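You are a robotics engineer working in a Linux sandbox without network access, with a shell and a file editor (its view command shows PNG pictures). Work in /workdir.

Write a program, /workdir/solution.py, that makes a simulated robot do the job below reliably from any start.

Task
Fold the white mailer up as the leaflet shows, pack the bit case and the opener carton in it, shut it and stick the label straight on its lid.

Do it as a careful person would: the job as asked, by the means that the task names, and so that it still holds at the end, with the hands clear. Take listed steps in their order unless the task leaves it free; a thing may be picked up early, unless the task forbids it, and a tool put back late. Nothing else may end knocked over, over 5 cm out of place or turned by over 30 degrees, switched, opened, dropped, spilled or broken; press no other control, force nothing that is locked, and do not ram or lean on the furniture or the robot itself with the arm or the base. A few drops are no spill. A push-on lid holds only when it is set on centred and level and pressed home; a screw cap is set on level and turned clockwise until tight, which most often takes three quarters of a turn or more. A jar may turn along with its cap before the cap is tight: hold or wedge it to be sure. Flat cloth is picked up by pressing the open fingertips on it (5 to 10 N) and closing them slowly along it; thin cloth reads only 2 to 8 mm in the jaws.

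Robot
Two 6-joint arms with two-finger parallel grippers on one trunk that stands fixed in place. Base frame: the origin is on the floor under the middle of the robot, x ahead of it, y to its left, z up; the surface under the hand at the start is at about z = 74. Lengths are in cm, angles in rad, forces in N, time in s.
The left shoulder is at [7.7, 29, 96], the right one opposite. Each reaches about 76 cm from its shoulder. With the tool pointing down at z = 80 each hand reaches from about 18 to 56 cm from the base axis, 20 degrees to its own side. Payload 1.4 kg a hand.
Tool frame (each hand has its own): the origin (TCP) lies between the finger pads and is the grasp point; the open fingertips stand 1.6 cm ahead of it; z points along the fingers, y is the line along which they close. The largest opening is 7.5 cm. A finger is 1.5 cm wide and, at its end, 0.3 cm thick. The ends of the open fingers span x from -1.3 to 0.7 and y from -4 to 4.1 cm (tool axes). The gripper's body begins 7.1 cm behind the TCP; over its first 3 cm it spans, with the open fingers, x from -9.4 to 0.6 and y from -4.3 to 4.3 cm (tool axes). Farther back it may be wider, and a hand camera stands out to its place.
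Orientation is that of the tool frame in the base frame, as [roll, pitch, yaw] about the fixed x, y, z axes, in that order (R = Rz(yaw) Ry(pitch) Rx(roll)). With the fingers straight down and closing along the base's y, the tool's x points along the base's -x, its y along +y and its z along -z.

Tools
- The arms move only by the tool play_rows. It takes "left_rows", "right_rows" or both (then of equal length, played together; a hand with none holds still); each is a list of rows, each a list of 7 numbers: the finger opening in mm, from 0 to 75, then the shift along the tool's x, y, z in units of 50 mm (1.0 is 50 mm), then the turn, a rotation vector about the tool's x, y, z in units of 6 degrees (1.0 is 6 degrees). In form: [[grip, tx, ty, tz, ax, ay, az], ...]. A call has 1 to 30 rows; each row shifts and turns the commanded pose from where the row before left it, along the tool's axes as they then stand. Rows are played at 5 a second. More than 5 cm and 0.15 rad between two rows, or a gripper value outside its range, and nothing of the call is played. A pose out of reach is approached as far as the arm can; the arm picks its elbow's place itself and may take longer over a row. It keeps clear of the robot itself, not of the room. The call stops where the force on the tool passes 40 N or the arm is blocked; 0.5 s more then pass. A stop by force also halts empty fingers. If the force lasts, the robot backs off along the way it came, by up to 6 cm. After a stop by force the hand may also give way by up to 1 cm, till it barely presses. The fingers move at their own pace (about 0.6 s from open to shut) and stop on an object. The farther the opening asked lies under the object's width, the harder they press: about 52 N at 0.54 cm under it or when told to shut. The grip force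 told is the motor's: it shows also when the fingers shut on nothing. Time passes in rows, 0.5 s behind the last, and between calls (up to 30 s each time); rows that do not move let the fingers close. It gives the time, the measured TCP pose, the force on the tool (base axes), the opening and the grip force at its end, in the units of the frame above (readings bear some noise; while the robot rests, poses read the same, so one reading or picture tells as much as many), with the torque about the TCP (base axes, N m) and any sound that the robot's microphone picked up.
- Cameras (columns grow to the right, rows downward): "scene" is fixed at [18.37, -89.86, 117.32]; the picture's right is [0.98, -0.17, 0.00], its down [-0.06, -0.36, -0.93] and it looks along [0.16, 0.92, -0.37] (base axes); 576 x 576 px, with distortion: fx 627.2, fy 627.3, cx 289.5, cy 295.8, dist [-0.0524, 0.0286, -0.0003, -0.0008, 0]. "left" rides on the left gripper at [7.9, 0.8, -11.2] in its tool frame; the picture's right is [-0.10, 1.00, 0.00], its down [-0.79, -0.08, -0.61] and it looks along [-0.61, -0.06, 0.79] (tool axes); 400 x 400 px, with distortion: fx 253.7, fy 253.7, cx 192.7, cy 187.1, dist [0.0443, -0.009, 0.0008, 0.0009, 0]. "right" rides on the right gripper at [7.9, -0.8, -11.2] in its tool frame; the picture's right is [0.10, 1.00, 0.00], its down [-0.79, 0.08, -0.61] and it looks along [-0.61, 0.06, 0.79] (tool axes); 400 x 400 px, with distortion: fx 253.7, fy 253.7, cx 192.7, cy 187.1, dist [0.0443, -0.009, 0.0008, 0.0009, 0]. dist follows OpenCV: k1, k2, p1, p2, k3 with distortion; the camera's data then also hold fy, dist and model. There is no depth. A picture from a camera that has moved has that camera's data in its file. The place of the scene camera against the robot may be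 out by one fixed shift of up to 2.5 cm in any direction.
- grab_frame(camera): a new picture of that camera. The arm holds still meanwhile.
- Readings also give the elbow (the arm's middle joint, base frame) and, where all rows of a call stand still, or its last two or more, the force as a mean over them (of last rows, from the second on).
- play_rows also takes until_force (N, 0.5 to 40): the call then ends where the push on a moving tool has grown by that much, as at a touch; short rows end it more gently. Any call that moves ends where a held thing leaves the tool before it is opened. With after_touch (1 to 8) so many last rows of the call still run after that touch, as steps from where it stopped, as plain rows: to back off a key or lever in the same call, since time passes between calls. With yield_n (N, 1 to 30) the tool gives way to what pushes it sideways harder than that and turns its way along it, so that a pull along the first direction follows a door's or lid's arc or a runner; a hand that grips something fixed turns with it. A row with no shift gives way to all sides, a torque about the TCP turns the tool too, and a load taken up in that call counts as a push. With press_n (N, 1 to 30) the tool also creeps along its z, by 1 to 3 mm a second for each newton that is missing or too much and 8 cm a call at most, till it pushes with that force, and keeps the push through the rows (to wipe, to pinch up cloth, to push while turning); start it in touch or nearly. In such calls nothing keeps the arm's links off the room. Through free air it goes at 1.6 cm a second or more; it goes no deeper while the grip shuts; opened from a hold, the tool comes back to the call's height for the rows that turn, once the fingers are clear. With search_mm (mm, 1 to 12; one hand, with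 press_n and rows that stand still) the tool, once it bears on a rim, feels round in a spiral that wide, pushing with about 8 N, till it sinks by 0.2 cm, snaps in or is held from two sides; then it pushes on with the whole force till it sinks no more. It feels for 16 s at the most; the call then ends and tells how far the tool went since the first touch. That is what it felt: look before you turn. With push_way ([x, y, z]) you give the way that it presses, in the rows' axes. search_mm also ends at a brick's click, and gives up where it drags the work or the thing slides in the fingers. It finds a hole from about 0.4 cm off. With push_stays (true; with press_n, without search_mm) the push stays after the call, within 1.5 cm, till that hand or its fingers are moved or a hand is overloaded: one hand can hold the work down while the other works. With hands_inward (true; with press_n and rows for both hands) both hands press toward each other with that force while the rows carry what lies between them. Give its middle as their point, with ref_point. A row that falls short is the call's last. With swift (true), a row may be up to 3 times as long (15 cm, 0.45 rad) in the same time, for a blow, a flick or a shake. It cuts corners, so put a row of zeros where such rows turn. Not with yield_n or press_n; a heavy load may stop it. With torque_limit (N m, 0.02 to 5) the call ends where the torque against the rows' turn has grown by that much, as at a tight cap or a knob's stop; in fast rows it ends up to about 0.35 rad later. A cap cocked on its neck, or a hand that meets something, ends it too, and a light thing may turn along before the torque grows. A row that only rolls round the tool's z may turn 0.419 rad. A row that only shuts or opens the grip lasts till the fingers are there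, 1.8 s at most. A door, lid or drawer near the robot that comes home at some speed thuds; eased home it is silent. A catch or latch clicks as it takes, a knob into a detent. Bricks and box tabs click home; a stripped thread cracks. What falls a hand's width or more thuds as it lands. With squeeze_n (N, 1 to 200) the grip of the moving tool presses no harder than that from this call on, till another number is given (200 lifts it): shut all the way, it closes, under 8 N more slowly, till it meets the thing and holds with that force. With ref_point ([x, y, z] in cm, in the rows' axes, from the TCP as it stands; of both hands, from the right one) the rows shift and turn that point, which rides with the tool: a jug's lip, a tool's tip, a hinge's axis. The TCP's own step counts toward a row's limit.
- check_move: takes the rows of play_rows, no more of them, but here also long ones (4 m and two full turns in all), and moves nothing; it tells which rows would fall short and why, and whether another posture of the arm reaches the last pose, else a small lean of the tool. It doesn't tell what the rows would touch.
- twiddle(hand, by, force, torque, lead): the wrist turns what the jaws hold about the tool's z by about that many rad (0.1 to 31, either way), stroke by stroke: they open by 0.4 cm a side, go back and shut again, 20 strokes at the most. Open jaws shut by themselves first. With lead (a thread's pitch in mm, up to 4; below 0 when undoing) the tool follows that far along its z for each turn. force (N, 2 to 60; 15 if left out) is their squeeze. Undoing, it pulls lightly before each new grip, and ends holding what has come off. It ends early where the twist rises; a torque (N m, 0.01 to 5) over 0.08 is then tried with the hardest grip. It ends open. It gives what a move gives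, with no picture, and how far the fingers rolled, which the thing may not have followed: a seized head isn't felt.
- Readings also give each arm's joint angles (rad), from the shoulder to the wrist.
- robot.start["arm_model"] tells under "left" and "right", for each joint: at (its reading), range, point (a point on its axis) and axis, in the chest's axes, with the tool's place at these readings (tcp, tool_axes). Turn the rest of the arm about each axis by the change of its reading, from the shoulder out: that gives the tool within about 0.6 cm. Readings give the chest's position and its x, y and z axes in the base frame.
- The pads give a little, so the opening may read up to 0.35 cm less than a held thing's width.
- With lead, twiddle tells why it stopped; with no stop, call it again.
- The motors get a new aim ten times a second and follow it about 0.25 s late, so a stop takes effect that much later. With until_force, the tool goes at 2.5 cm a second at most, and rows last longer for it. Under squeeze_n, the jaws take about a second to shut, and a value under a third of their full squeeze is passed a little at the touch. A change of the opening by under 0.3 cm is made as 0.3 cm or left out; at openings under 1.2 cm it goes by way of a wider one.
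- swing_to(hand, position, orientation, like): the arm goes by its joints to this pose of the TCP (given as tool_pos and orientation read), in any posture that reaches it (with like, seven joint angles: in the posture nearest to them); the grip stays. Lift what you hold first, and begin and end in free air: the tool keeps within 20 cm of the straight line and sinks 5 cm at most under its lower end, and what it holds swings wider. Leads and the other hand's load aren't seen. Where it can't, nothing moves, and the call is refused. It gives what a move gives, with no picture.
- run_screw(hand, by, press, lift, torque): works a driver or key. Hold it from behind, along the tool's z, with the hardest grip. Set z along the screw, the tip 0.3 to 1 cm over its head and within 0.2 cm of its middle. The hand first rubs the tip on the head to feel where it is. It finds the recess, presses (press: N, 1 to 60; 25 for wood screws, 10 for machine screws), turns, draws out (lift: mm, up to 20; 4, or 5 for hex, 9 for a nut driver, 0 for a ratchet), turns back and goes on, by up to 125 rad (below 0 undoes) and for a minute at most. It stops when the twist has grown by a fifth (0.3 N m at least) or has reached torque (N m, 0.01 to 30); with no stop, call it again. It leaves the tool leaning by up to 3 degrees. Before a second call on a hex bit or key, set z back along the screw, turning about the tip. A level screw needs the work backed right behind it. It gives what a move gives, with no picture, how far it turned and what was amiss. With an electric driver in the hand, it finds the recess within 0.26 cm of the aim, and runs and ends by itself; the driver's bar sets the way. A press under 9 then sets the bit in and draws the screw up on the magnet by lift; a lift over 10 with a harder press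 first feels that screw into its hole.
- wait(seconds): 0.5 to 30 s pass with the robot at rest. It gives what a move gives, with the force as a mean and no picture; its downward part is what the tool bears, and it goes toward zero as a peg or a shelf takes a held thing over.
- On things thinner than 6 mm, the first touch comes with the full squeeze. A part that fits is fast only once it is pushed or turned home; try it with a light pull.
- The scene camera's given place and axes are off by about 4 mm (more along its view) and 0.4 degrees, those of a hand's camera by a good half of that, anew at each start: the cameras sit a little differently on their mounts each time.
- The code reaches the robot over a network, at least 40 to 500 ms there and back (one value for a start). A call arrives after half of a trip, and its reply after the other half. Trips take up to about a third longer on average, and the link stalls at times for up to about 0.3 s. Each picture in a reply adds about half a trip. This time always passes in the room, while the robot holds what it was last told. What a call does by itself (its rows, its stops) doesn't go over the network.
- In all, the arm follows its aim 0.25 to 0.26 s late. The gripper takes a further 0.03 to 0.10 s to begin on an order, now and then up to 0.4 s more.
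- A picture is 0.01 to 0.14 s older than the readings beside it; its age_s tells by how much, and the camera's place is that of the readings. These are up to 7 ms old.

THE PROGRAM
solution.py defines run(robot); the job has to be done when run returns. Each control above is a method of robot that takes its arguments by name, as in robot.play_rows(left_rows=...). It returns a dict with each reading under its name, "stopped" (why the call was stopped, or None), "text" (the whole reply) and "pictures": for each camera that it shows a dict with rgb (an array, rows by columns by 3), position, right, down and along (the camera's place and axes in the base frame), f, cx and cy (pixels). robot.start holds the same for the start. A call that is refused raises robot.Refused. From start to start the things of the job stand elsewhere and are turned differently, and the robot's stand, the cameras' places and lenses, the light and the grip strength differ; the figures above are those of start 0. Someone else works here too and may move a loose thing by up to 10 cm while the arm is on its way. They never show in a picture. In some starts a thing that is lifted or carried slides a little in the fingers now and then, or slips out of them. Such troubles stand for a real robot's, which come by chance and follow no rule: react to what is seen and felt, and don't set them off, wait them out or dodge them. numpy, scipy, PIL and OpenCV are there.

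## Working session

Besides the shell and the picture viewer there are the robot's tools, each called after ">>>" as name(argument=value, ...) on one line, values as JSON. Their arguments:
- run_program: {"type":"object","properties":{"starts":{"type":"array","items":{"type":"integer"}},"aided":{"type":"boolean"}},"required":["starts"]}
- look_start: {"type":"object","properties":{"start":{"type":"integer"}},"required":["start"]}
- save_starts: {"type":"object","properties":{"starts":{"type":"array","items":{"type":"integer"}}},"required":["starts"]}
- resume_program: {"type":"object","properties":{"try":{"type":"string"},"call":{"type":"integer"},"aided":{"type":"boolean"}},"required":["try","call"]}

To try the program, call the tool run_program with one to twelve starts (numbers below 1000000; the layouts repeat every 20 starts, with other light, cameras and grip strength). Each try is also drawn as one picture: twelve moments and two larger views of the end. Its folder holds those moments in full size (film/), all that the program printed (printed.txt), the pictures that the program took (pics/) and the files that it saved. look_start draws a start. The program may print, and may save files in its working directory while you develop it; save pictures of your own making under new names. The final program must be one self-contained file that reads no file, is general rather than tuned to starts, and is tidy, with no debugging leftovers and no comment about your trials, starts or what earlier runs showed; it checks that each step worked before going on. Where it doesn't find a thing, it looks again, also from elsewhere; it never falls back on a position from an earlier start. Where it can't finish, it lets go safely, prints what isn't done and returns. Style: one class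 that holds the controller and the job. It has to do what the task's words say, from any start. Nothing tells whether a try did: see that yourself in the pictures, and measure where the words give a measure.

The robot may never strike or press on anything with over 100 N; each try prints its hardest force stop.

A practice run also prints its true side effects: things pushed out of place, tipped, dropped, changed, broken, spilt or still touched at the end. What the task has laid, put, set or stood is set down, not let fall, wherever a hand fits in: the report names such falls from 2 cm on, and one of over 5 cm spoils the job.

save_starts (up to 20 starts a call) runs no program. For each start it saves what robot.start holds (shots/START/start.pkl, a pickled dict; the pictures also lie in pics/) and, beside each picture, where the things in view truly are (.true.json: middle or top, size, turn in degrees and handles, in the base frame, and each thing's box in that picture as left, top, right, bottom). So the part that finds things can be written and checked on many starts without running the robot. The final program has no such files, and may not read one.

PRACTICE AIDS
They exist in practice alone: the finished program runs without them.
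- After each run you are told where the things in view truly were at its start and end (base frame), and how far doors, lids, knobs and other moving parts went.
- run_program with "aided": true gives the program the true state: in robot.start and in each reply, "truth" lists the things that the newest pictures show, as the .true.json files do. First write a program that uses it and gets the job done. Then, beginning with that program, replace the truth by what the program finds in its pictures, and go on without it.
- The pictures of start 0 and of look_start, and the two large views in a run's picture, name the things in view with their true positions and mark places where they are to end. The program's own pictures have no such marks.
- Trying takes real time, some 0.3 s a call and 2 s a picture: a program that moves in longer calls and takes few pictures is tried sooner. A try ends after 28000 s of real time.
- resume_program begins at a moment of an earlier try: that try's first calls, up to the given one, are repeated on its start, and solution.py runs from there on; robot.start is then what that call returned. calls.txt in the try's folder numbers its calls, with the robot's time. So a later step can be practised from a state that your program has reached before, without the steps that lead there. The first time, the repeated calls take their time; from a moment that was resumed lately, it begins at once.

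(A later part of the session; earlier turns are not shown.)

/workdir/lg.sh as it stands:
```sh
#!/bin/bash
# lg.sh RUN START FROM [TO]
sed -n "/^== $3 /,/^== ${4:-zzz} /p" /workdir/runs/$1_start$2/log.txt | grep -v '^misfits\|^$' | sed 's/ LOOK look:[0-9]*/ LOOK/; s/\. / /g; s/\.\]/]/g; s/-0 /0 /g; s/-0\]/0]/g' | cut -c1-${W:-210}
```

```bash
cd /workdir && cat src/4_steps.py
```

```text
    # ------------------------------------------------------------ making room

    def item_grasp(self, item, target):
        """Tool axes, in the item's frame, and the target frame that leave the left arm most room to move."""
        choices = []
        for end, target_end, pitch in itertools.product((0, 180), (0, 180), (15, 30, 0, -12, 42)):
            axes, there = tool(end, pitch), target + vec(0, 0, target_end)
            room = min(self.slack(LEFT, [(z * EZ, axes) for z in (0.6, 9)], frame) for frame in (item, there))
            choices.append((min(room, 0.2) - abs(pitch - 15) / 600 + room / 50, axes, there))
        return max(choices, key=lambda choice: choice[0])[1:]

    def pick(self, name, target):
        """Grip the item so that it can be set down in the target frame. Returns the tool axes and that frame."""
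        for _ in range(4):
            item = self.items[name] = self.find(LEFT, name, self.items.get(name))
            axes, there = self.item_grasp(item, target)
            self.fly(LEFT, (6 * EZ, axes), grip=75, frame=item)
            seen = spot(self.shoot(LEFT), name)
            if seen and np.linalg.norm(seen[0][:2] - item[:2]) < 1.5 and abs(wrap(seen[0][2] - item[2], 180)) < 12:
                self.go(LEFT, (3.5 * EZ, axes), (0.7 * EZ, axes), step=1, frame=item)
                self.pinch(LEFT, f'the {name}', *SIZES[name][1] + vec(-0.5, 0.3), squeeze_n=ITEMS[name])
                return axes, there
        self.expect(False, f'the {name} does not stay where it is seen')

    def set_down(self, name, axes, frame, level):
        size = SIZES[name]
        self.go(LEFT, ((level + 0.55) * EZ, axes), step=1.2, frame=frame)
        self.expect(self.holds(LEFT, size[1] - 0.5, size[1] + 0.3), f'the {name} slipped from the fingers')
        self.set_grip(10 * self.opening(LEFT) + 10, LEFT, squeeze_n=200)
        self.go(LEFT, (10 * EZ, axes), free=True, frame=frame)

    def clear_table(self):
        """Set the things to be packed aside if they lie where the mailer will be folded."""
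        def corners(name, frame):
            return to_base(frame, SIZES[name] * list(itertools.product((-.5, 0, .5), (-.5, .5), (0,))))[:, :2]

        places = self.items
        places.update({name: self.find(LEFT, name) for name in ITEMS})
        for name, other in itertools.permutations(ITEMS):
            if corners(name, places[name])[:, 1].min() > 30:
                continue
            taken = np.vstack([corners(other, places[other]), to_base(self.box, RIM_POINTS)[:, :2]])
            sites = [vec(x, *site) for x in range(35, 56, 2) for site in ((35, 0), (39, 0), (43.5, 0), (38, 90))]
            site = max(sites, key=lambda site: min(np.linalg.norm(
                corners(name, site)[:, None] - taken, axis=2).min(), 3.8) - 0.03 * np.abs(site - (41, 34, 0)).sum())
            axes, site = self.pick(name, site)
            self.go(LEFT, (3.7 * EZ, axes), frame=places[name])
            self.go(LEFT, *self.swing(LEFT, (3.7 * EZ, axes), site), frame=site)
            self.set_down(name, axes, site, 0)
            places[name] = site

    def slide(self, target):
        """Slide the flat blank towards the target frame, with the fingertips of both hands on its side flaps."""
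        def touch(hand, part=0, z=0):
            point, axes = sided(hand, (3.5, 12, CARD + 0.3 + z), -60, 8, 0)
            return to_base(self.box + (target - self.box) * part, point) - TABLE * EZ, axes

        def dragged(hand):
            ways = [touch(hand, part) for part in np.linspace(0, 1.15, 6)]
            lead = (ways[-1][0] - ways[0][0]) / max(gap(ways[0], ways[-1])[0], 1)
            return [shifted(way, *1.5 * lead) for way in ways]

        self.both(lambda hand: self.swing(hand, touch(hand, z=6), ORIGIN) + [touch(hand, z=1.2)],
                  grip=0, step=4, free=True, frame=ORIGIN)
        self.both(lambda hand: [touch(hand)] * 6, frame=ORIGIN, press_n=3)
        self.both(dragged, step=1.2, frame=ORIGIN, press_n=3)
        self.box = target.copy()
        for hand in HANDS:
            self.rest(hand)
        self.both(lambda hand: [shifted(self.aim(hand), z=z) for z in (2, 7)], free=True)

    def centre(self):
        """Bring the flat blank square in front of the robot."""
        for _ in range(8):
            self.look_flat()
            if 29.5 < self.box[0] < 38 and abs(self.box[1]) < 2.5 and abs(self.box[2]) < 5:
                return
            self.slide(vec(np.clip(self.box[0] - 1.5, 31, 35), 0, 0))
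        self.expect(False, 'the flat mailer does not slide')

    # ------------------------------------------------------------ front and back walls

    def lift_wing(self):
        """Crease the left wing so that it stands clear of the table and a finger fits under it."""
        axes = tool(14, 25, -8)

        def finger(y, z):
            way = by_finger((vec(17.5, y, z), axes), np.sign(axes[1, 1]), 45)
            return way[0] + 0.6 * axes[:, 0] * np.sign(axes[2, 0]), axes

        self.fly(LEFT, finger(14.1, 8), finger(14.1, 1.2), grip=45)
        hold = vec(15.5, 2, 0.6), tool(20, 26, 34)
        self.press(RIGHT, self.swing(RIGHT, shifted(hold, -1.5, -2, 7)) + [hold], 18, grip=0, step=4)
        for radius in (2.8, 2.2, 1.7):
            self.go(LEFT, finger(14.1, -0.7), step=0.5)
            level = self.tip(LEFT)[0][2] - finger(14.1, 0)[0][2] + 0.12
            self.go(LEFT, finger(14.1, level), finger(8.15 + radius, level), step=0.5)
            self.go(LEFT, *[finger(4.4 + radius + 3.75 * cos(angle), level + 5.03 * sin(angle))
                            for angle in (1.5, 3, 4.5, 6, *np.linspace(8, 50, 7))], step=1.2)
            lifted = self.tip(LEFT)[0][1] - self.aim(LEFT)[0][1] > 1.1
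            self.go(LEFT, finger(14.8, 5))
            if lifted:
                break
            self.go(LEFT, finger(14.3, 1.2), free=True)
        self.expect(lifted, 'the wing slips off the finger')
        self.go(RIGHT, hold, shifted(hold, x=-2, z=5), free=True)
        self.folds['left wing'] = 14

    def raise_lid(self):
        """Slip a finger under the creased wing, swing lid and back wall upright and pinch the lid."""
        def under(x, y, z):
            return by_finger((vec(x, y, z), tool(22, 0, -68)), 1, 75)

        self.go(LEFT, (vec(17, 15, 8), self.aim(LEFT)[1]), under(15.5, 16, 5), under(15.5, 15, 1.5),
                grip=75, free=True)
        hold = vec(-3, -5.5, 0.65), tool(78, 41)
        self.press(RIGHT, [shifted(hold, z=5.5), hold], 22, grip=50)
        self.go(LEFT, under(15.5, 15, 0.3), under(17, 10.3, 0.3), step=0.7)
        self.go(LEFT, *[lid_lift(angle) for angle in (*np.linspace(6, 66, 11), 75, 85, 96)], step=2)
        for grip in (50, 25, 0):
            self.go(LEFT, lid_lift(96, grip), grip=grip)
        self.expect(self.holds(LEFT), 'the left hand missed the lid')
        self.go(LEFT, lid_pinch(98, 98, 7))
        self.go(RIGHT, shifted(hold, z=1), shifted(hold, -2, -6, 7.5), free=True)
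        self.folds.update({'back': 91, 'lid': 8, 'left wing': 6})

    def fold_back_wall(self):
        """Overbend the back wall so that it stays upright, and bend the lid back out of the way."""
        self.box = FIRST_PLACE + (1.2, 3, 3)    # the floor trails behind the lid
        self.move({LEFT: [lid_pinch(98, 98, 2)], RIGHT: self.swing(RIGHT, sided(RIGHT, *PARKED))[-1:]}, step=1.5)
        self.withdraw(RIGHT)
        self.look({'back': 6, 'lid': 6})
        self.go(LEFT, *[lid_pinch(angle, angle, 7) for angle in np.linspace(100, 137, 9)], step=1.5)
        self.folds.update(back=136, lid=2)
        self.look({'back': 6, 'lid': 6})
        clear = vec(3, -14, 14), back_push(0)[1]
        self.fly(RIGHT, clear, back_push(136, off=4), grip=0, step=2.5)
        self.go(RIGHT, back_push(136), back_push(141, 12), step=1)
        self.move({LEFT: [lid_pinch(149, 137), lid_pinch(157, 135)], RIGHT: [back_push(149, 20), back_push(157, 28)]},
                  step=0.5)
        self.wait(2)
        self.go(LEFT, *[lid_pinch(154, lid) for lid in (127, 117, 107)], step=1)
        self.wait(4)
        self.go(LEFT, lid_pinch(154, 127))
        self.move({LEFT: [lid_pinch(147, 121, 3), lid_pinch(139, 115, 7)],
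                   RIGHT: [back_push(149, 14), back_push(141, 8)]}, step=0.5)
        self.go(RIGHT, back_push(138, off=4), clear, free=True)
        self.go(LEFT, *[lid_pinch(angle, angle - 24, 4) for angle in np.linspace(134, 96, 8)], step=2)
        self.go(LEFT, lid_pinch(96, 72), grip=50)
        self.folds.update({'back': 95, 'lid': -30, 'left back ear': -40})
        self.withdraw(RIGHT)
        self.look({'back': 8, 'lid': 8})

    def fold_front_wall(self):
        """Lift the blank by its lid to get a finger under the front wall, then overbend that wall."""
        back = self.folds['back']
        lid = back + self.folds['lid'] + 5

        def held(lift):
            return shifted(lid_pinch(back, lid), z=lift)

        def wall(angle, force=0, radius=3.3):
            return front_pinch(angle, force, radius, pitch=26, y=-5)

        def scoop(x, z):
            return vec(x, -5, z) + 3.75 * slope(46), wall(44)[1]

        self.go(LEFT, held(0))
        self.pinch(LEFT, 'the lid')
        self.fly(RIGHT, (vec(-9, -9, 12), wall(70)[1]), scoop(-12.4, 3), scoop(-12.4, 0.9), grip=75, step=2.5)
        self.go(LEFT, held(3), held(6.8), step=1.5)
        self.go(RIGHT, scoop(-9.3, 0.9), step=1)
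        self.go(LEFT, held(0.8), step=1.2)
        for grip in (50, 25, 0):
            self.go(RIGHT, blend(wall(44)[:2], scoop(-9.3, 0.9), grip / 75), grip=grip)
        self.expect(self.holds(RIGHT), 'the right hand missed the front wall')
        self.go(LEFT, held(0.3), grip=45)
        self.go(RIGHT, wall(50, 6), *[wall(angle, 10) for angle in (60, 75, 90)], step=1.5)
        self.go(LEFT, shifted(held(0), y=9, z=3), free=True)
        self.folds['front'] = 87
        self.withdraw(LEFT)
        self.look({'front': 5, 'back': 5, 'lid': 5})
        hold = vec(2.6, 5.5, 0.65), tool(-90, 32, 8)
        self.fly(LEFT, shifted(hold, -2.6, 9.5, 9.5), shifted(hold, z=2.5), grip=0, step=2.5)
        self.press(LEFT, [hold], 23)
        self.go(RIGHT, wall(88, radius=3.8))
        self.set_grip(20, RIGHT)
        self.go(RIGHT, wall(72, radius=4.5), wall(60, radius=8), free=True)
        self.go(RIGHT, front_push(30, radius=7.5), front_push(30), grip=0, free=True)
        self.go(RIGHT, *[front_push(angle) for angle in np.linspace(50, 138, 9)],
                front_push(146, 14), front_push(156, 27), step=1.5)
        self.wait(6)
        self.go(RIGHT, *[front_push(angle) for angle in np.linspace(142, 72, 8)])
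        self.folds.update({'front': 93, 'left front ear': -38})
        self.go(RIGHT, front_pinch(75, radius=8.5), front_pinch(92, radius=8.5), free=True)
        self.set_grip(35, RIGHT)
        self.go(RIGHT, front_pinch(92), step=1.5)
        self.pinch(RIGHT, 'the front wall')
        self.go(RIGHT, front_pinch(92, 10))
        self.go(LEFT, shifted(hold, z=1), shifted(hold, -1.6, 0.5, 8.5), shifted(hold, -2, 10, 12), free=True)
        self.go(RIGHT, front_pinch(92, 15))

    # ------------------------------------------------------------ side walls

    def fold_ears(self, hand):
        """Overbend the two ears on this hand's side, so that they stay turned in."""
        def back(angle, turned=None):
            turned = angle if turned is None else turned
            axes = sided(hand, ORIGIN, np.interp(turned, [-50, 30, 100], [0, 12, 35]),
                         np.interp(turned, [-50, 100], [5, -8]), -58)[1]
            return ear_point(hand, 'back', angle, 83), axes

        def front(angle, turned=None):
            roll = np.interp(angle if turned is None else turned, [110, 150], [0, -15])
            return ear_point(hand, 'front', angle, 90), sided(hand, ORIGIN, -75, 50, roll)[1]

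        side = SIDE[hand]
        self.fly(hand, *[sided(hand, point, 0, 5, -58) for point in ((9, 20, 9), (11, 15, 2.4), (10.8, 11.6, 2.2))],
                 grip=0, step=2.5)
        self.go(hand, *[back(angle) for angle in np.linspace(-30, 158, 11)], step=1.2)
        self.wait(4)
        self.go(hand, *[back(angle, 100) for angle in (130, 105, 80, 60)], shifted(back(60, 100), y=4 * side, z=3),
                step=1.5, free=True)
        self.go(hand, sided(hand, (-3, 20, 11), -30, 30, -25), shifted(front(-58), -2, 4 * side, 3),
                shifted(front(-58), x=-1), free=True)
        self.go(hand, *[front(angle) for angle in np.linspace(-40, 158, 11)], step=1.2)
        self.wait(4)
        self.go(hand, *[front(angle, 0) for angle in (130, 105, 80, 60)], shifted(front(60), y=4 * side, z=4),
                step=1.5, free=True)
        self.folds.update({f'{hand} front ear': 85, f'{hand} back ear': 87})

    def raise_flap(self, hand):
        """The other hand lifts the box for a moment, so that a finger gets under the long side flap."""
        holder = OTHER[hand]
        if holder == RIGHT:
            up = front_pinch(80, 6), front_pinch(62), shifted(front_pinch(62), z=3.5)
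            down = front_pinch(64), front_pinch(90, 15)
        else:
            up, down = (side_pinch(LEFT), side_pinch(LEFT, 6.5)), (side_pinch(LEFT), side_pinch(LEFT, force=15))
        self.fly(hand, flap_push(hand, 24, 9, 0, -30), flap_push(hand, 25, 3, 0, -50), flap_push(hand, 24.5, 1, 0, -50),
                 grip=0, step=2.5)
        self.go(holder, *up)
        self.go(hand, flap_push(hand, 20.3, 0.9, 0, -50), step=1)
        self.go(holder, *down, step=1)
        self.go(hand, flap_push(hand, 19.8, 1.8, 0, -48), step=1.2)
        self.folds.update({f'{hand} outer': 6, f'{hand} top': 6, f'{hand} inner': 5})
        self.look({f'{hand} {name}': 6 for name in ('outer', 'top', 'inner')})
        self.go(hand, *[flap_push(hand, *place) for place in (
            (19, 3, 5, -42), (17.8, 4.8, 18, -36), (15.8, 6.8, 30, -30), (13, 8.7, 33, -25))], step=1.2)

    def roll_flap(self, hand):
        """Roll the flap over the ears into a double wall and press its tabs into the floor's slots."""
        self.go(hand, flap_push(hand, 12, 9, 33, -20, 65, x=-1), grip=65, step=1.2)
        self.go(hand, *[flap_push(hand, y, z, 33, roll, 65, x=-1) for y, z, roll in (
            (10, 9.7, -15), (7.5, 9.7, -20), (5.3, 8.6, -22), (4, 7, -22))], step=1.2)
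        for inner, outer in (((4, 5.8), (9.8, 4.3)), ((4.6, 4.2), (9.7, 3.7)), ((5.2, 3.2), (9.8, 3.3)),
                             ((6, 2.4), (9.8, 2.8)), ((6.8, 2.3), (9.8, 2.6))):
            way, grip = astride(hand, inner, outer)
            self.go(hand, way, grip=grip, step=0.5)
        self.go(hand, side_pinch(hand, 2.4, y=8.6, roll=5), grip=0)
        self.go(hand, side_pinch(hand, 2.4, y=8.8), side_pinch(hand, 2.4, roll=-4), side_pinch(hand, 2.4), step=0.1)
        self.set_grip(0, hand, squeeze_n=14)
        self.go(hand, side_pinch(hand, 1.4, force=14), step=0.3)
        self.go(hand, side_pinch(hand, 2.4), grip=35, squeeze_n=200)
        self.go(hand, side_pinch(hand, 10.5), free=True)
        self.folds.update({f'{hand} {name}': angle for name, angle in (
            ('outer', 90), ('top', 81), ('inner', 98), ('front ear', 89), ('back ear', 89))})

    def fold_side(self, hand):
        self.withdraw(hand)
        self.look({'back': 5, 'lid': 5})
        self.fold_ears(hand)
        self.withdraw(hand)
        self.look({f'{hand} front ear': 10, f'{hand} back ear': 10})
        self.raise_flap(hand)
        self.roll_flap(hand)
        self.withdraw(hand)
        self.look({f'{hand} outer': 10, 'back': 5, 'lid': 5})

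    def take_by_side(self):
        self.fly(LEFT, side_pinch(LEFT, 11), side_pinch(LEFT, 8), grip=35)
        self.go(LEFT, side_pinch(LEFT))
        self.pinch(LEFT, 'the side wall', 0.6, 1.3)

    def shift_box(self, target):
        """The left hand, holding the side wall, takes the box to the target frame and holds it down."""
        self.go(LEFT, side_pinch(LEFT, 3.6))
        self.box = target.copy()
        self.go(LEFT, side_pinch(LEFT, 3.6), side_pinch(LEFT), side_pinch(LEFT, force=12), step=2)

    def change_holder(self):
        self.take_by_side()
        self.go(RIGHT, front_pinch(90), grip=30)
        self.go(RIGHT, front_pinch(90, radius=9), (vec(-8, -16, 14), tool(45, 20)), free=True)
        self.shift_box(SECOND_PLACE)

    # ------------------------------------------------------------ tuck flap, packing, wings, shutting

    def lid_angles(self):
        return self.folds['back'], self.folds['back'] + self.folds['lid']

    def crease_tuck(self):
        self.withdraw(RIGHT, to=PARKED)
        self.fly(RIGHT, sided(RIGHT, *PARKED), frame=TUCK_PLACE)
        self.shift_box(TUCK_PLACE)
        self.withdraw(RIGHT)
        self.look({'lid': 6, 'tuck': 8})
        back, lid = self.lid_angles()
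        self.fly(RIGHT, tuck_pinch(back, lid, 32, 4, -16), tuck_pinch(back, lid, 32, y=-11), grip=75, step=2.5)
        self.go(RIGHT, tuck_pinch(back, lid, 32), step=1.5)
        self.pinch(RIGHT, 'the tuck flap')
        self.go(RIGHT, *[tuck_pinch(back, lid + (47 - lid) * part, 32 + 78 * part) for part in np.linspace(0.1, 1, 10)])
        self.wait(3)
        self.go(RIGHT, *[tuck_pinch(back, 47 + (lid - 47) * part, 110 - 48 * part) for part in np.linspace(0.2, 1, 5)])
        self.set_grip(30, RIGHT)
        self.go(RIGHT, tuck_pinch(back, lid, 62, 5, -12), free=True)
        self.folds['tuck'] = 58
        self.withdraw(RIGHT)
        self.shift_box(LAST_PLACE)
        self.go(LEFT, side_pinch(LEFT))
        self.set_grip(35, LEFT)
        self.go(LEFT, side_pinch(LEFT, 11), free=True)

    def pack(self, name, level):
        self.withdraw(LEFT)
        self.look({'lid': 6, 'tuck': 8})
        self.withdraw(RIGHT, to=PARKED)
        axes, inside_box = self.pick(name, vec(*to_base(self.box, 0.3 * EX)[:2], self.box[2] - 90))
        self.go(LEFT, (10.5 * EZ, axes), frame=self.items[name])
        over = to_frame(inside_box, to_base(self.box, (-1, 18, 10.5)))
        self.go(LEFT, *self.swing(LEFT, (over, axes), inside_box), (10 * EZ, axes), step=3, frame=inside_box)
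        self.set_down(name, axes, inside_box, level)
        self.go(LEFT, (over, axes), step=4, free=True, frame=inside_box)

    def crease_wings(self):
        """Pinch both wings and twist each in turn, while the other hand steadies the lid."""
        back, lid = self.lid_angles()

        def wing(hand, angle, **offsets):
            return wing_pinch(hand, back, lid, angle, **offsets)

        self.both(lambda hand: self.swing(hand, wing(hand, 28, aside=3.5, along=11)) + [wing(hand, 28, aside=2)],
                  grip=75)
        self.both(lambda hand: [wing(hand, 28), wing(hand, 35)], step=1.2)
        self.set_grip(0, LEFT, RIGHT)
        self.expect(self.holds(LEFT) and self.holds(RIGHT), 'a hand missed its wing')
        self.move({LEFT: [wing(LEFT, angle) for angle in np.linspace(45, 120, 9)], RIGHT: [wing(RIGHT, 40)]})
        self.wait(3)
        self.move({LEFT: [wing(LEFT, angle) for angle in np.linspace(110, 45, 8)],
                   RIGHT: [wing(RIGHT, angle) for angle in np.linspace(40, 120, 9)]})
        self.wait(3)
        self.move({LEFT: [wing(LEFT, angle) for angle in np.linspace(50, 65, 6)],
                   RIGHT: [wing(RIGHT, angle) for angle in np.linspace(110, 65, 6)]})
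        self.set_grip(30, LEFT, RIGHT)
        self.both(lambda hand: [wing(hand, 65, depth=8), wing(hand, 50, depth=10)], free=True)
        self.folds.update({'left wing': 62, 'right wing': 62})

    def flatten_wings(self):
        """Clamp both wings against the lid, so that they stay at a right angle, and crease the lid forwards."""
        back, lid = self.lid_angles()

        def clamp(places, grip=None, **options):
            ways = {hand: [wing_clamp(hand, back, *place, grip) for place in places] for hand in HANDS}
            self.both(lambda hand: [way for way, _ in ways[hand]], grip=ways[LEFT][-1][1], **options)

        clamp([(lid, 11.5, 3.5)], 55)
        clamp([(lid, 8.5, 3.5), (lid, 6.1, 3.3)], 55, step=1)
        for y, over in ((5.6, 2.8), (5, 2), (4.6, 1.3)):
            clamp([(lid, y, over)], step=0.5)
        for first, last in ((lid + 8, 85), (93, 110), (115, 135)):
            clamp([(angle, 4.6, 1.3) for angle in np.linspace(first, last, 4)])
        self.wait(4)
        clamp([(130, 5.8, 2.8), (120, 8, 3.2), (115, 10, 3.2)], 40, step=1.2)
        self.both(lambda hand: [shifted(self.aim(hand), y=SIDE[hand], z=5)], free=True)
        self.folds.update({'lid': 12, 'left wing': 95, 'right wing': 95})

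    def shut(self):
        """Lower the lid with the left hand while the right steers the tuck flap in behind the front wall."""
        back, lid = 87, self.lid_angles()[1]
        tuck = self.folds['tuck']
        start = tuck_push(back, lid, tuck, 1.2)
        self.move({LEFT: self.swing(LEFT, (vec(10, 12, 14), tool(-90, 45))) + [lid_push(back, lid, off=2.5)],
                   RIGHT: self.swing(RIGHT, shifted(start, y=-14, z=1)) + [shifted(start, y=-4, z=2)]},
                  grip=0, free=True)
        self.go(RIGHT, shifted(start, z=0.7),
                *[tuck_push(back, angle, tuck + 0.35 * (angle - lid), 1.2) for angle in np.linspace(lid, 126, 5)], step=1)
        self.go(LEFT, lid_push(back, 122, off=2), lid_push(back, 122), lid_push(back, 128), step=0.8)
        self.move({LEFT: [lid_push(back, angle) for angle in (132, 136, 140)],
                   RIGHT: [tuck_push(back, angle, tuck + 8, 1.2) for angle in (130, 132, 134)]}, step=0.8)
        self.go(RIGHT, tuck_push(back, 136, tuck - 12, 2.5), tuck_push(back, 140, tuck - 10),
                *[tuck_push(back, 140, angle) for angle in np.linspace(tuck, 106, 6)], step=0.7)
        for angle, bend in ((146, 106), (151, 106), (156, 104), (160, 102)):
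            self.move({LEFT: [lid_push(back, angle)], RIGHT: [tuck_push(back, angle, bend)]}, step=0.5)
        self.go(RIGHT, shifted(self.aim(RIGHT), x=-1.5, z=0.3), (vec(-8, -8, 12), self.aim(RIGHT)[1]), step=1)
        self.go(LEFT, *[lid_push(back, angle) for angle in (167, 174, 180)], lid_push(back, 180, 15), step=0.5)
        self.wait(6)
        self.go(LEFT, *[lid_push(back, angle) for angle in (180, 170, 160, 130)], step=0.7)
        self.folds.update({'back': 89, 'lid': 92, 'tuck': 88, 'left wing': 90, 'right wing': 90})

    # ------------------------------------------------------------ the label

    def label_way(self, axes, height):
        """The grip on the label's near end, this high over the lid, with the far end lying in its place."""
        free_length = SIZES['label'][0] - LABEL_GRIP
        x = SIZES['label'][0] / 2 - np.sqrt(free_length ** 2 - min(height, 4) ** 2)
        return vec(x, -1.75, LID_TOP + height), axes

    def label_grasp(self, label):
        """The tool axes, in the label's frame, that leave the right arm most room both to peel and to lay it."""
        def room(choice):
            axes, grip = label_axes(*choice), vec(LABEL_GRIP - SIZES['label'][0] / 2, 0, LABEL_HEIGHT)
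            peel = [(grip + offset, axes) for offset in ((-4, 0, 4), (-4, 0, 0.8), ORIGIN, (1, 0, 8))]
            lay = [self.label_way(axes, 7), self.label_way(axes, 0.7), shifted(self.label_way(axes, 1.2), x=-3, z=4)]
            return min(self.slack(RIGHT, peel, label), self.slack(RIGHT, lay, self.box), 0.2) - choice[0] / 500

        return label_axes(*max(itertools.product(range(25, 61, 5), range(10, 56, 5)), key=room))

    def peel_label(self, label, axes):
        grip = vec(LABEL_GRIP - SIZES['label'][0] / 2, 0, LABEL_HEIGHT), axes
        self.fly(RIGHT, shifted(grip, x=-4, z=4), shifted(grip, x=-4, z=0.8), grip=30, frame=label)
        self.go(RIGHT, shifted(grip, x=-2, z=0.3), grip, step=0.8, frame=label)
        self.set_grip(0, RIGHT)
        self.go(RIGHT, *[shifted(grip, x=x, z=z) for x, z in ((0, 1), (0.3, 2.5), (0.8, 4.5), (1, 7), (0, 9))],
                step=0.6, frame=label)

    def stick_label(self, axes):
        """Lay the label down from its far end, hold that end, let go and rub the label flat."""
        def rub(x, y=-1.75, z=0, force=0):
            return pushing((vec(x, y, LID_TOP + 0.4 + z), tool(-90, 40)), force)

        self.fly(RIGHT, self.label_way(axes, 8), step=2.5)
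        self.go(RIGHT, *[self.label_way(axes, height) for height in (4.2, 3.4, 2.4, 1.4, 0.7)], step=0.5)
        self.fly(LEFT, rub(3, 8, 5), rub(2.8, z=2), grip=0)
        self.go(LEFT, rub(2.8), rub(2.8, force=6), step=0.6)
        release = self.label_way(axes, 1.2)
        self.go(RIGHT, release, grip=12)
        self.go(RIGHT, shifted(release, x=-3, z=0.6), step=0.5)
        self.go(RIGHT, shifted(release, x=-3, z=4), free=True)
        self.withdraw(RIGHT)
        for y in (-1.75, 0, -3.5):
            self.go(LEFT, rub(2.8, y, z=0.6), rub(2.8, y), rub(2.8, y, force=6), rub(-3.3, y, force=6),
                    rub(-3.3, y), rub(-3.3, y, z=0.8), step=1)
        self.go(LEFT, rub(-3, z=3), rub(0, 10, 8), free=True)

    # ------------------------------------------------------------ the whole job

    def prepare(self):
        self.find_blank([self.develop(camera, picture) for camera, picture in self.robot.start['pictures'].items()])
        self.survey(WIDE_STATIONS)

    def close_survey(self):
        self.survey(CLOSE_STATIONS)

    def wings(self):
        self.withdraw(LEFT, RIGHT)
        self.look({'lid': 6, 'tuck': 8, 'left wing': 8, 'right wing': 8})
        self.crease_wings()
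        self.look({'lid': 6})
        self.flatten_wings()

    def shut_box(self):
        self.withdraw(LEFT, RIGHT)
        self.look({'lid': 10, 'tuck': 8, 'left wing': 8, 'right wing': 8})
        self.shut()

    def label(self):
        self.withdraw(LEFT, RIGHT)
        self.look({'lid': 8})
        label = self.find(RIGHT, 'label')
        axes = self.label_grasp(label)
        self.peel_label(label, axes)
        self.stick_label(axes)
        self.withdraw(LEFT)

    def stages(self):
        return [
            ('prepare', self.prepare), ('clear', self.clear_table), ('centre', self.centre),
            ('survey', self.close_survey), ('wing', self.lift_wing), ('lid', self.raise_lid),
            ('back', self.fold_back_wall), ('front', self.fold_front_wall),
            ('left', lambda: self.fold_side(LEFT)), ('swap', self.change_holder),
            ('right', lambda: self.fold_side(RIGHT)), ('tuck', self.crease_tuck),
            ('case', lambda: self.pack('bit case', CARD)), ('carton', lambda: self.pack('opener carton', CARD + 1.9)),
            ('wings', self.wings), ('shut', self.shut_box), ('label', self.label)]


def run(robot):
    for _, stage in MailerJob(robot).stages():
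        stage()
```

```bash
cd /workdir && cat dev/dbg.py dev/ed.py dev/ana.py
```

```text
"""development harness: logging, checkpoints, truth for look()"""
import sys,os,re,pickle,inspect,builtins,traceback,time,copy
sys.path.insert(0,'/workdir/dev')
import job
from job import *
np.set_printoptions(suppress=True,precision=1,linewidth=220)
NAME={'front':'front wall','back':'back wall','lid':'lid','tuck':'tuck flap'}
for h in HANDS: NAME.update({f'{h} {a}':f'{h} {b}' for a,b in (('front ear','front ear'),('back ear','back ear'),('wing','lid wing'),('outer','outer wall'),('top','wall top'),('inner','inner wall'))})
SHORT={k:k.replace('left ','L').replace('right ','R').replace('front ear','fe').replace('back ear','be') for k in NAME}
PLUMB={'move','go','both','fly','press','set_grip','pinch','withdraw','play','g','<lambda>','log_call','clamp','wait','shoot','<dictcomp>','<listcomp>'}
_log=open('log.txt','w')
def log(*a): builtins.print(*a,file=_log,flush=True)
class Count:
    def __init__(s,r): s._r=r; s.n=0; s.start=r.start; s.Refused=r.Refused; s.truth={}; s.fresh=set(); s.upd(r.start); s.clock=0
    def upd(s,r):
        s.clock=r.get('clock',0) or getattr(s,'clock',0); s.fresh=set()
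        for t in r.get('truth') or []: k=t['name'].replace('white mailer ',''); s.truth[k]=t; s.fresh.add(k)
    def __getattr__(s,k):
        f=getattr(s._r,k)
        def g(**kw):
            s.n+=1; r=f(**kw); s.upd(r); return r
        return g
def true_frame(T):
    m=T['white mailer']; yaw=wrap(m['yaw']+90,180); est=[(yaw,1/0.3)]
    return vec(*m['centre'][:2],yaw)
class Dbg(MailerJob):
    use_truth=True
    def __init__(s,robot):
        super().__init__(Count(robot)); s.anchor=None; s.trace=[]; s.stage=''; s.nlook=0; s.shots=[]; s.last={}
    @property
    def aided(s): return bool(s.robot.truth)
    def true_box(s):
        T=s.robot.truth; f=true_frame(T); ys=[f[2]]; w=[1.]
        for k in ('front wall','back wall','left outer wall','right outer wall'):
            if k in s.robot.fresh:
                a=T[k]['axis']; ys.append(f[2]+wrap(np.degrees(np.arctan2(a[1],a[0]))-f[2],90)); w.append(1.)
        f[2]=np.average(ys,weights=w); return f
    def mine(s,f):
        if s.anchor is None: return f
        t,m=s.anchor; return vec(*to_base(m,to_frame(t,(f[0],f[1],TABLE)))[:2],f[2]+m[2]-t[2])
    def true_state(s):
        T=s.robot.truth; st={k:T[v]['now'] for k,v in NAME.items() if v in T}; st.update(zip(('x','y','yaw'),s.mine(s.true_box()))); return st
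    def where(s):
        for f in inspect.stack(0)[1:]:
            if f.function not in PLUMB and f.function!='where': return f'{f.function}:{f.lineno}'
    def report(s):
        if not s.aided: return ''
        st=s.true_state(); b=frame_of(st); out=[f"{SHORT[k]}{'' if NAME[k] in s.robot.fresh else '?'} {st[k]:.0f}" for k in NAME if k in st and abs(st[k]-s.last.get(k,0))>1.5]
        for k in NAME:
            if k in st and abs(st[k]-s.last.get(k,0))>1.5: s.last[k]=st[k]
        d=np.r_[to_frame(s.box,(b[0],b[1],TABLE))[:2],b[2]-s.box[2]]; tilt=s.robot.truth['white mailer']['tilt']
        if np.abs((d-s.last.get('box',ORIGIN))*(1,1,0.2)).max()>0.15 or tilt: out.append(f'box{d}'+(f't{tilt}' if tilt else '')); s.last['box']=d
        return '| '+' '.join(out) if out else ''
    def log_call(s,hands,stop=None):
        r=s.reading; t=f"{s.robot.n} [{r['clock']:.0f}] {s.where()}"
        for h in hands:
            p,R=s.tip(h); a=s.aim(h); t+=f" {h[0].upper()}{p} e{p-a[0]} F{(rot_z(-s.box[2])@r[h+'_contact_force']).round().astype(int)} o{r[h+'_opening']}"
        odd=[l[:130] for l in r['text'].split('\n') if not l.startswith(('left_','right_','chest','clock','stops so far','truth')) and 'joints allow' not in l and 'changed by as much' not in l and l.strip()]
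        log(re.sub(r'\[ +','[',re.sub(r'  +',' ',t)),s.report(),*(['!!',stop] if stop else []),*odd)
        s.trace.append(dict(n=s.robot.n,stage=s.stage,where=s.where(),box=s.box.copy(),tips={h:s.tip(h,ORIGIN) for h in HANDS},open={h:s.opening(h) for h in HANDS},state=s.true_state() if s.aided else None,
            things={k:s.robot.truth[k] for k in SIZES if k in s.robot.fresh},reading={k:v for k,v in r.items() if k not in('pictures','truth','text')}))
    def play(s,path,**o):
        stop=super().play(path,**o); s.log_call(list(path[0]),stop); return stop
    def wait(s,t): super().wait(t); s.log_call([])
    def shoot(s,c):
        shot=super().shoot(c); s.shots.append(shot); s.fresh_truth=getattr(s,'fresh_truth',set())|s.robot.fresh; return shot
    def dump(s,tag,**kw):
        slim=[{k:v for k,v in x.items() if k not in('hue','green','light')} for x in s.shots]; s.shots=[]; s.nlook+=1
        pickle.dump(dict(shots=slim,stage=s.stage,where=s.where(),hues=s.wood_hues,errors=s.errors,truth=s.true_state() if s.aided else None,fresh=s.fresh_truth,things={k:s.robot.truth.get(k) for k in SIZES},anchor=s.anchor,
            tips={h:s.tip(h,ORIGIN) for h in HANDS},open={h:s.opening(h) for h in HANDS},**kw),open(f'{tag}_{s.robot.n:03d}.pkl','wb')); s.fresh_truth=set()
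    def survey(s,stations):
        s.shots=[]; cal=job.calibrate
        def spy(*a):
            out=cal(*a); log('misfits',[m['camera'][0] for m,*_ in a[0]],out[2]); return out
        job.calibrate=spy
        try: super().survey(stations)
        finally: job.calibrate=cal; s.dump('survey',box=s.box.copy())
        if s.aided: s.anchor=(s.true_box(),s.box.copy()); log('anchor',s.anchor)
        for h in HANDS: log(h,np.degrees(s.errors[h][:6]),s.errors[h][6:]/ERROR_SPREAD[6:])
    def find(s,hand,name,near=None):
        s.shots=[]
        try:
            f=super().find(hand,name,near)
            if s.aided and name in s.robot.truth:
                t=s.robot.truth[name]; g=s.mine(vec(*t['centre'][:2],t['yaw']+90*(name=='label'))); log('found',name,f,'error',(f-g)[:2].round(2).tolist(),round(wrap(f[2]-g[2],180),1),'pictures',len(s.shots))
            return f
        finally: s.dump('find',name=name)
    def look(s,spreads=None,**kw):
        s.shots=[]; prior=dict(s.folds,x=s.box[0],y=s.box[1],yaw=s.box[2])
        if s.use_truth:
            for c in (LEFT,RIGHT,'scene'): s.shoot(c)
            st=s.true_state(); s.dump('look',prior=prior,spreads=spreads,kw=kw)
            s.box=frame_of(st); s.folds.update({k:st[k] for k in NAME if k in st})
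        else:
            try: super().look(spreads,**kw)
            finally: s.dump('look',prior=prior,spreads=spreads,kw=kw,result=dict(s.folds,x=s.box[0],y=s.box[1],yaw=s.box[2]))
        log(s.robot.n,'LOOK',s.where(),s.box,{SHORT[k]:round(v) for k,v in s.folds.items() if k in SHORT and abs(v)>1.5})
        if s.aided and not s.use_truth:
            st=s.true_state(); log('   error',s.box-frame_of(st),{SHORT[k]:round(s.folds[k]-st[k]) for k in NAME if k in st and abs(s.folds[k]-st[k])>2.5})
    def look_flat(s):
        super().look_flat(); s.shots=[]; log('FLAT',s.box,s.report())
    def save(s,name):
        d={k:v for k,v in s.__dict__.items() if k not in('robot','trace','shots','reading')}
        pickle.dump((d,s.robot.n,s.robot.truth),open(f'ck_{name}.pkl','wb')); pickle.dump(s.trace,open('trace.pkl','wb')); log('==',name,'call',s.robot.n)
    def load(s,run,name):
        d,s.robot.n,s.robot.truth=pickle.load(open(f'/workdir/runs/{run}/ck_{name}.pkl','rb')); s.robot.upd(s.robot.start); s.__dict__.update(d)
def run_stages(robot,resume=None,upto=None,cls=Dbg,**attrs):
    j=cls(robot); S=j.stages(); names=[n for n,_ in S]
    if resume: j.load(*resume); S=S[names.index(resume[1]):]
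    j.__dict__.update(attrs)
    try:
        for name,f in S:
            j.stage=name; j.save(name); f()
            if name==upto: break
        j.save('end')
    except Exception as e:
        log(traceback.format_exc()[-900:]); print('FAILED',j.stage,e); pickle.dump(j.trace,open('trace.pkl','wb'))
        j.shots=[]
        for c in (LEFT,RIGHT,'scene'): j.shoot(c)
        j.dump('fail')
def sub(f,a,b):
    f='/workdir/'+f; s=open(f).read(); assert s.count(a)==1,(f,a,s.count(a)); open(f,'w').write(s.replace(a,b))
def between(f,a,b,new):
    f='/workdir/'+f; s=open(f).read(); assert s.count(a)==1,(f,a,s.count(a)); i=s.index(a); j=s.index(b,i+1); open(f,'w').write(s[:i]+new+s[j:])
G,V,C,S='src/1_geometry.py','src/2_vision.py','src/3_control.py','src/4_steps.py'
import sys,glob,pickle; sys.path.insert(0,'/workdir/dev')
import job
from job import *
np.set_printoptions(suppress=True,precision=2,linewidth=220)
def redevelop(x,hues,errors=None):
    s=dict(x)
    if errors is not None: s['eye'],s['axes']=camera_pose(x['mount'],errors[x['mount']['camera']])
    hue,s['green'],s['light']=shades(x['rgb']); h=hues[x['mount']['camera']]; s['hue']=hue-(np.median(h) if h else -0.4)
    table=(np.abs(s['hue'])<0.12)&(s['light']>np.log(35))
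    for k,u in(('green',-0.2),('light',np.log(110))): s[k]-=np.median(s[k][table]) if table.sum()>500 else u
    return s
def load(f): return pickle.load(open(f,'rb'))
def mine(anchor,f):
    t,m=anchor; return vec(*to_base(m,to_frame(t,(f[0],f[1],TABLE)))[:2],f[2]+m[2]-t[2])
def sheet(ims,cols,size=400,gamma=0.8):
    ims=[cv2.resize(i,(size,size),interpolation=cv2.INTER_AREA if i.shape[0]>size else cv2.INTER_CUBIC) for i in ims]; ims+=[ims[0]*0]*(-len(ims)%cols)
    cv2.imwrite('/workdir/tmp/a.png',(255*(np.vstack([np.hstack(ims[i:i+cols]) for i in range(0,len(ims),cols)])[...,::-1]/255.)**gamma).astype(np.uint8))
```

```bash
cd /workdir && ./lg.sh 103 19 wings label; ls runs/103_start19 | head -60
```

```text
== wings call 314
315 [514] wings:1440 L[-1 21 15] e[0 0 0] F[3 0 0] o7.51 R[-1.2 -20.9 15.1] e[-0.2 0.1 0.1] F[-3 -1 -1] o7.47 
318 LOOK [39   9.4  7.2] {'front': 87, 'back': 84, 'lid': -26, 'tuck': 59, 'Lfe': 90, 'Lbe': 89, 'Lwing': 11, 'Louter': 90, 'Ltop': 79, 'Linner': 100, 'Rfe': 90, 'Rbe': 89, 'Router': 90, 'Rtop': 82, 'Rinner': 9
319 [518] crease_wings:1327 L[8.2 11.7 11.6] e[0 0 0.2] F[0 1 2] o7.51 R[8.4 -11.7 11.5] e[0.2 0.1 0.2] F[0 -1 2] o7.47 
320 [520] crease_wings:1329 L[7.9 9.6 11.4] e[-0.2 0 0 ] F[2 0 -2] o7.51 R[8.3 -9.6 11.4] e[0.3 0 -0.1] F[5 1 -3] o7.47 
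321 [521] crease_wings:1330 L[8 9.6 11.6] e[-0.1 0 0.1] F[4 2 0] o0.22 R[8 -9.3 11.7] e[-0.1 0.3 0.3] F[-1 0 2] o0.22 | Lwing 33 Rwing 34 box[-0.6  0.6  1.4]t1
322 [526] crease_wings:1332 L[7.6 7.8 12 ] e[0 0.5 0.3] F[-1 8 0] o0.22 R[7.9 -9.2 11.8] e[-0.1 0.4 0.3] F[1 -1 -1] o0.22 | Lwing 118 Rwing 40 box[-0.5  0.5  2.5]t1
323 [530] crease_wings:1333 | box[-0.5  0.5  2.5]t1
324 [534] crease_wings:1334 L[7.9 9.3 11.9] e[0 -0.1 0.3] F[0 -1 4] o0.22 R[7.8 -6.6 12.2] e[0.2 0.7 0.4] F[-5 -1 4] o0.22 | lid -25 Lwing 41 Rwing 121 box[-0.5  0.1  3.7]t2
325 [537] crease_wings:1336 | box[-0.5  0.1  3.7]t2
326 [540] crease_wings:1337 L[7.8 8.7 12.2] e[0.3 -0.2 0.5] F[3 -1 -3] o0.22 R[8 -8.7 12.2] e[0.4 0.2 0.4] F[0 -1 4] o0.22 | lid -20 Lwing 61 Rwing 68 box[-0.5  0.1  3.7]t6
327 [542] crease_wings:1339 L[7.6 8.8 12 ] e[0 -0.1 0.2] F[1 0 -2] o3.01 R[7.8 -8.8 11.9] e[0.2 0.1 0.1] F[-1 -1 3] o3.01 | lid -25 Rwing 66 box[-0.2  0.1  2.9]
328 [544] crease_wings:1340 L[2.6 14.6 15.2] e[0.1 0 0.1] F[1 0 0] o3.01 R[2.5 -14.5 15 ] e[0 0 -0.1] F[-1 0 2] o3.01 
331 LOOK [38.8  9.5 10.2] {'front': 87, 'back': 83, 'lid': -25, 'tuck': 59, 'Lfe': 90, 'Lbe': 89, 'Lwing': 61, 'Louter': 90, 'Ltop': 79, 'Linner': 100, 'Rfe': 90, 'Rbe': 89, 'Rwing': 66, 'Router': 90, 'Rtop': 8
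332 [546] flatten_wings:1351 L[7.8 12.1 10.9] e[-0.1 0 -0.1] F[-5 -2 1] o5.51 R[8.1 -12.1 11.1] e[0.2 0 0.1] F[-7 0 2] o5.51 | box[0 0 0]
333 [548] flatten_wings:1352 L[7.8 6.7 10.8] e[-0.3 0 0 ] F[4 3 -2] o5.51 R[8.1 -6.7 10.9] e[0 0 0.1] F[-1 -1 0] o5.51 | lid -32 Lwing 115 Rwing 116
334 [550] flatten_wings:1354 L[7.8 6.3 10.7] e[0.1 0.3 -0.3] F[6 7 -2] o3.53 R[8 -6.4 10.9] e[0.3 -0.4 -0.2] F[6 -5 0] o3.53 | lid -30 Lwing 125 Rwing 125
335 [551] flatten_wings:1354 L[8 5.5 10.7] e[-0.1 0.2 -0.2] F[-3 2 1] o2.84 R[8.4 -5.6 10.9] e[0.3 -0.3 0 ] F[-6 -4 2] o2.84 | lid -26 Lwing 150 Rwing 131 box[0.2 0.6 1.8]
336 [552] flatten_wings:1354 L[8.5 5 10.6] e[0 0.2 0 ] F[-4 3 1] o2.18 R[8.7 -5.1 10.7] e[0.2 -0.3 0.1] F[-7 -4 2] o2.25 | Lwing 162 Rwing 146 box[0.3 0.8 1.4]
337 [554] flatten_wings:1356 L[6.2 4.8 11.1] e[-0.1 0 -0.1] F[2 1 -1] o2.12 R[6.5 -4.9 11 ] e[0.2 -0.1 -0.2] F[-1 -2 -2] o1.96 | lid 0 Rwing 153 box[0  0.8 1.1]
338 [556] flatten_wings:1356 L[4 4.6 10.7] e[-0.1 0 0 ] F[1 1 -2] o1.42 R[4.4 -4.8 10.6] e[0.4 -0.2 -0.1] F[3 -1 -1] o1.48 | lid 23 tuck 54 Lwing 166 Rwing 158 box[-0.3  0.8  1.8]
339 [557] flatten_wings:1356 L[2.2 4.6 9.5] e[-0.1 0 0.1] F[0 1 4] o1.44 R[2.5 -4.7 9.5] e[0.2 -0.1 0.1] F[1 -2 -2] o1.48 | lid 44
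340 [562] flatten_wings:1357 
341 [564] flatten_wings:1358 L[3 10 10.1] e[0 0 -0.1] F[-1 -1 -1] o4.07 R[3.2 -9.9 10.1] e[0.1 0.1 -0.2] F[0 1 -1] o3.98 | lid 19 Lwing 98 Rwing 92 box[-0.1  1.3  4 ]
342 [566] flatten_wings:1359 L[2.9 11 15 ] e[-0.1 0 -0.2] F[0 -1 -1] o4.07 R[3.1 -10.9 15 ] e[0.1 0.1 -0.3] F[0 0 -2] o3.98 
== shut call 342
343 [569] shut_box:1447 L[-0.9 20.9 15.1] e[0.1 -0.1 0.1] F[-2 0 -2] o7.45 R[-0.8 -20.9 15 ] e[0.2 0.1 0 ] F[1 0 -1] o7.47 
346 LOOK [38.5 10.8 14.2] {'front': 87, 'back': 87, 'lid': 19, 'tuck': 54, 'Lfe': 90, 'Lbe': 90, 'Lwing': 98, 'Louter': 90, 'Ltop': 79, 'Linner': 100, 'Rfe': 90, 'Rbe': 90, 'Rwing': 92, 'Router': 90, 'Rtop': 82
347 [573] shut:1367 L[5.9 1.2 14.8] e[0 0 -0.1] F[4 -1 0] o0.0 R[1.8 -5.1 19.6] e[-0.1 0.1 0.2] F[-8 -1 -1] o0.0 | back 87 box[0 0 0]
348 [576] shut:1370 R[-1.5 -1.1 15.4] e[0.2 0.1 0.1] F[6 3 2] o0.0 | lid 38 tuck 59
349 [579] shut:1372 L[1.6 1.1 13.3] e[0.4 -0.1 0.1] F[5 -1 1] o0.0 
350 [580] shut:1373 L[0.5 1.1 12.3] e[0.5 -0.1 0.3] F[5 0 1] o0.0 R[-2.7 -1.2 14.1] e[0.1 0 0 ] F[5 2 0] o0.0 | lid 47
351 [584] shut:1375 R[-4.6 -1.1 9.9] e[-0.4 0.1 0.1] F[-5 -2 3] o0.0 | back 89 tuck 102
352 [586] shut:1378 L[-0.1 1.1 11.6] e[0.4 -0.1 0.2] F[4 -2 1] o0.0 R[-5 -1.1 8.8] e[-0.4 0.1 0 ] F[-1 -1 3] o0.0 | lid 53
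353 [587] shut:1378 L[-0.5 1.1 11.1] e[0.5 -0.1 0.3] F[4 -1 1] o0.0 R[-5.1 -1.1 7.9] e[-0.4 0.1 0 ] F[-1 -1 2] o0.0 | lid 58
354 [588] shut:1378 L[-0.7 0.9 10.8] e[0.6 -0.3 0.5] F[2 1 2] o0.0 R[-5.3 -1.1 7 ] e[-0.4 0.1 0 ] F[0 -1 3] o0.0 | lid 61
355 [589] shut:1378 L[-0.6 0.6 10.5] e[1 -0.6 0.8] F[3 3 6] o0.0 R[-5.4 -0.9 6.6] e[-0.4 0.3 0.3] F[-3 -1 6] o0.0 
356 [592] shut:1379 R[-7.6 -8 11.9] e[0.4 0 -0.1] F[3 3 -1] o0.0 | tuck 61 box[ 0.1 -0.3  4.8]
357 [594] shut:1380 L[-1.7 1 7.1] e[0.5 -0.2 0.1] F[-2 1 12] o0.0 | back 91 lid 86 tuck 38
358 [601] shut:1381 | tuck 35
359 [604] shut:1382 L[1.3 1.3 13.1] e[0.2 0.1 0.1] F[-3 1 0] o0.0 | lid 52 tuck 48
== label call 359
calls.txt
ck_back.pkl
ck_carton.pkl
ck_case.pkl
ck_centre.pkl
ck_clear.pkl
ck_end.pkl
ck_front.pkl
ck_label.pkl
ck_left.pkl
ck_lid.pkl
ck_prepare.pkl
ck_right.pkl
ck_shut.pkl
ck_survey.pkl
ck_swap.pkl
ck_tuck.pkl
ck_wing.pkl
ck_wings.pkl
film
film.png
find_020.pkl
find_024.pkl
find_026.pkl
find_037.pkl
find_281.pkl
find_287.pkl
find_304.pkl
find_367.pkl
log.txt
look_108.pkl
look_112.pkl
look_127.pkl
look_143.pkl
look_165.pkl
look_177.pkl
look_185.pkl
look_203.pkl
look_214.pkl
look_226.pkl
look_234.pkl
look_252.pkl
look_260.pkl
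look_278.pkl
look_301.pkl
look_318.pkl
look_331.pkl
look_346.pkl
look_363.pkl
pics
printed.txt
solution.py
survey_016.pkl
survey_083.pkl
trace.pkl
```

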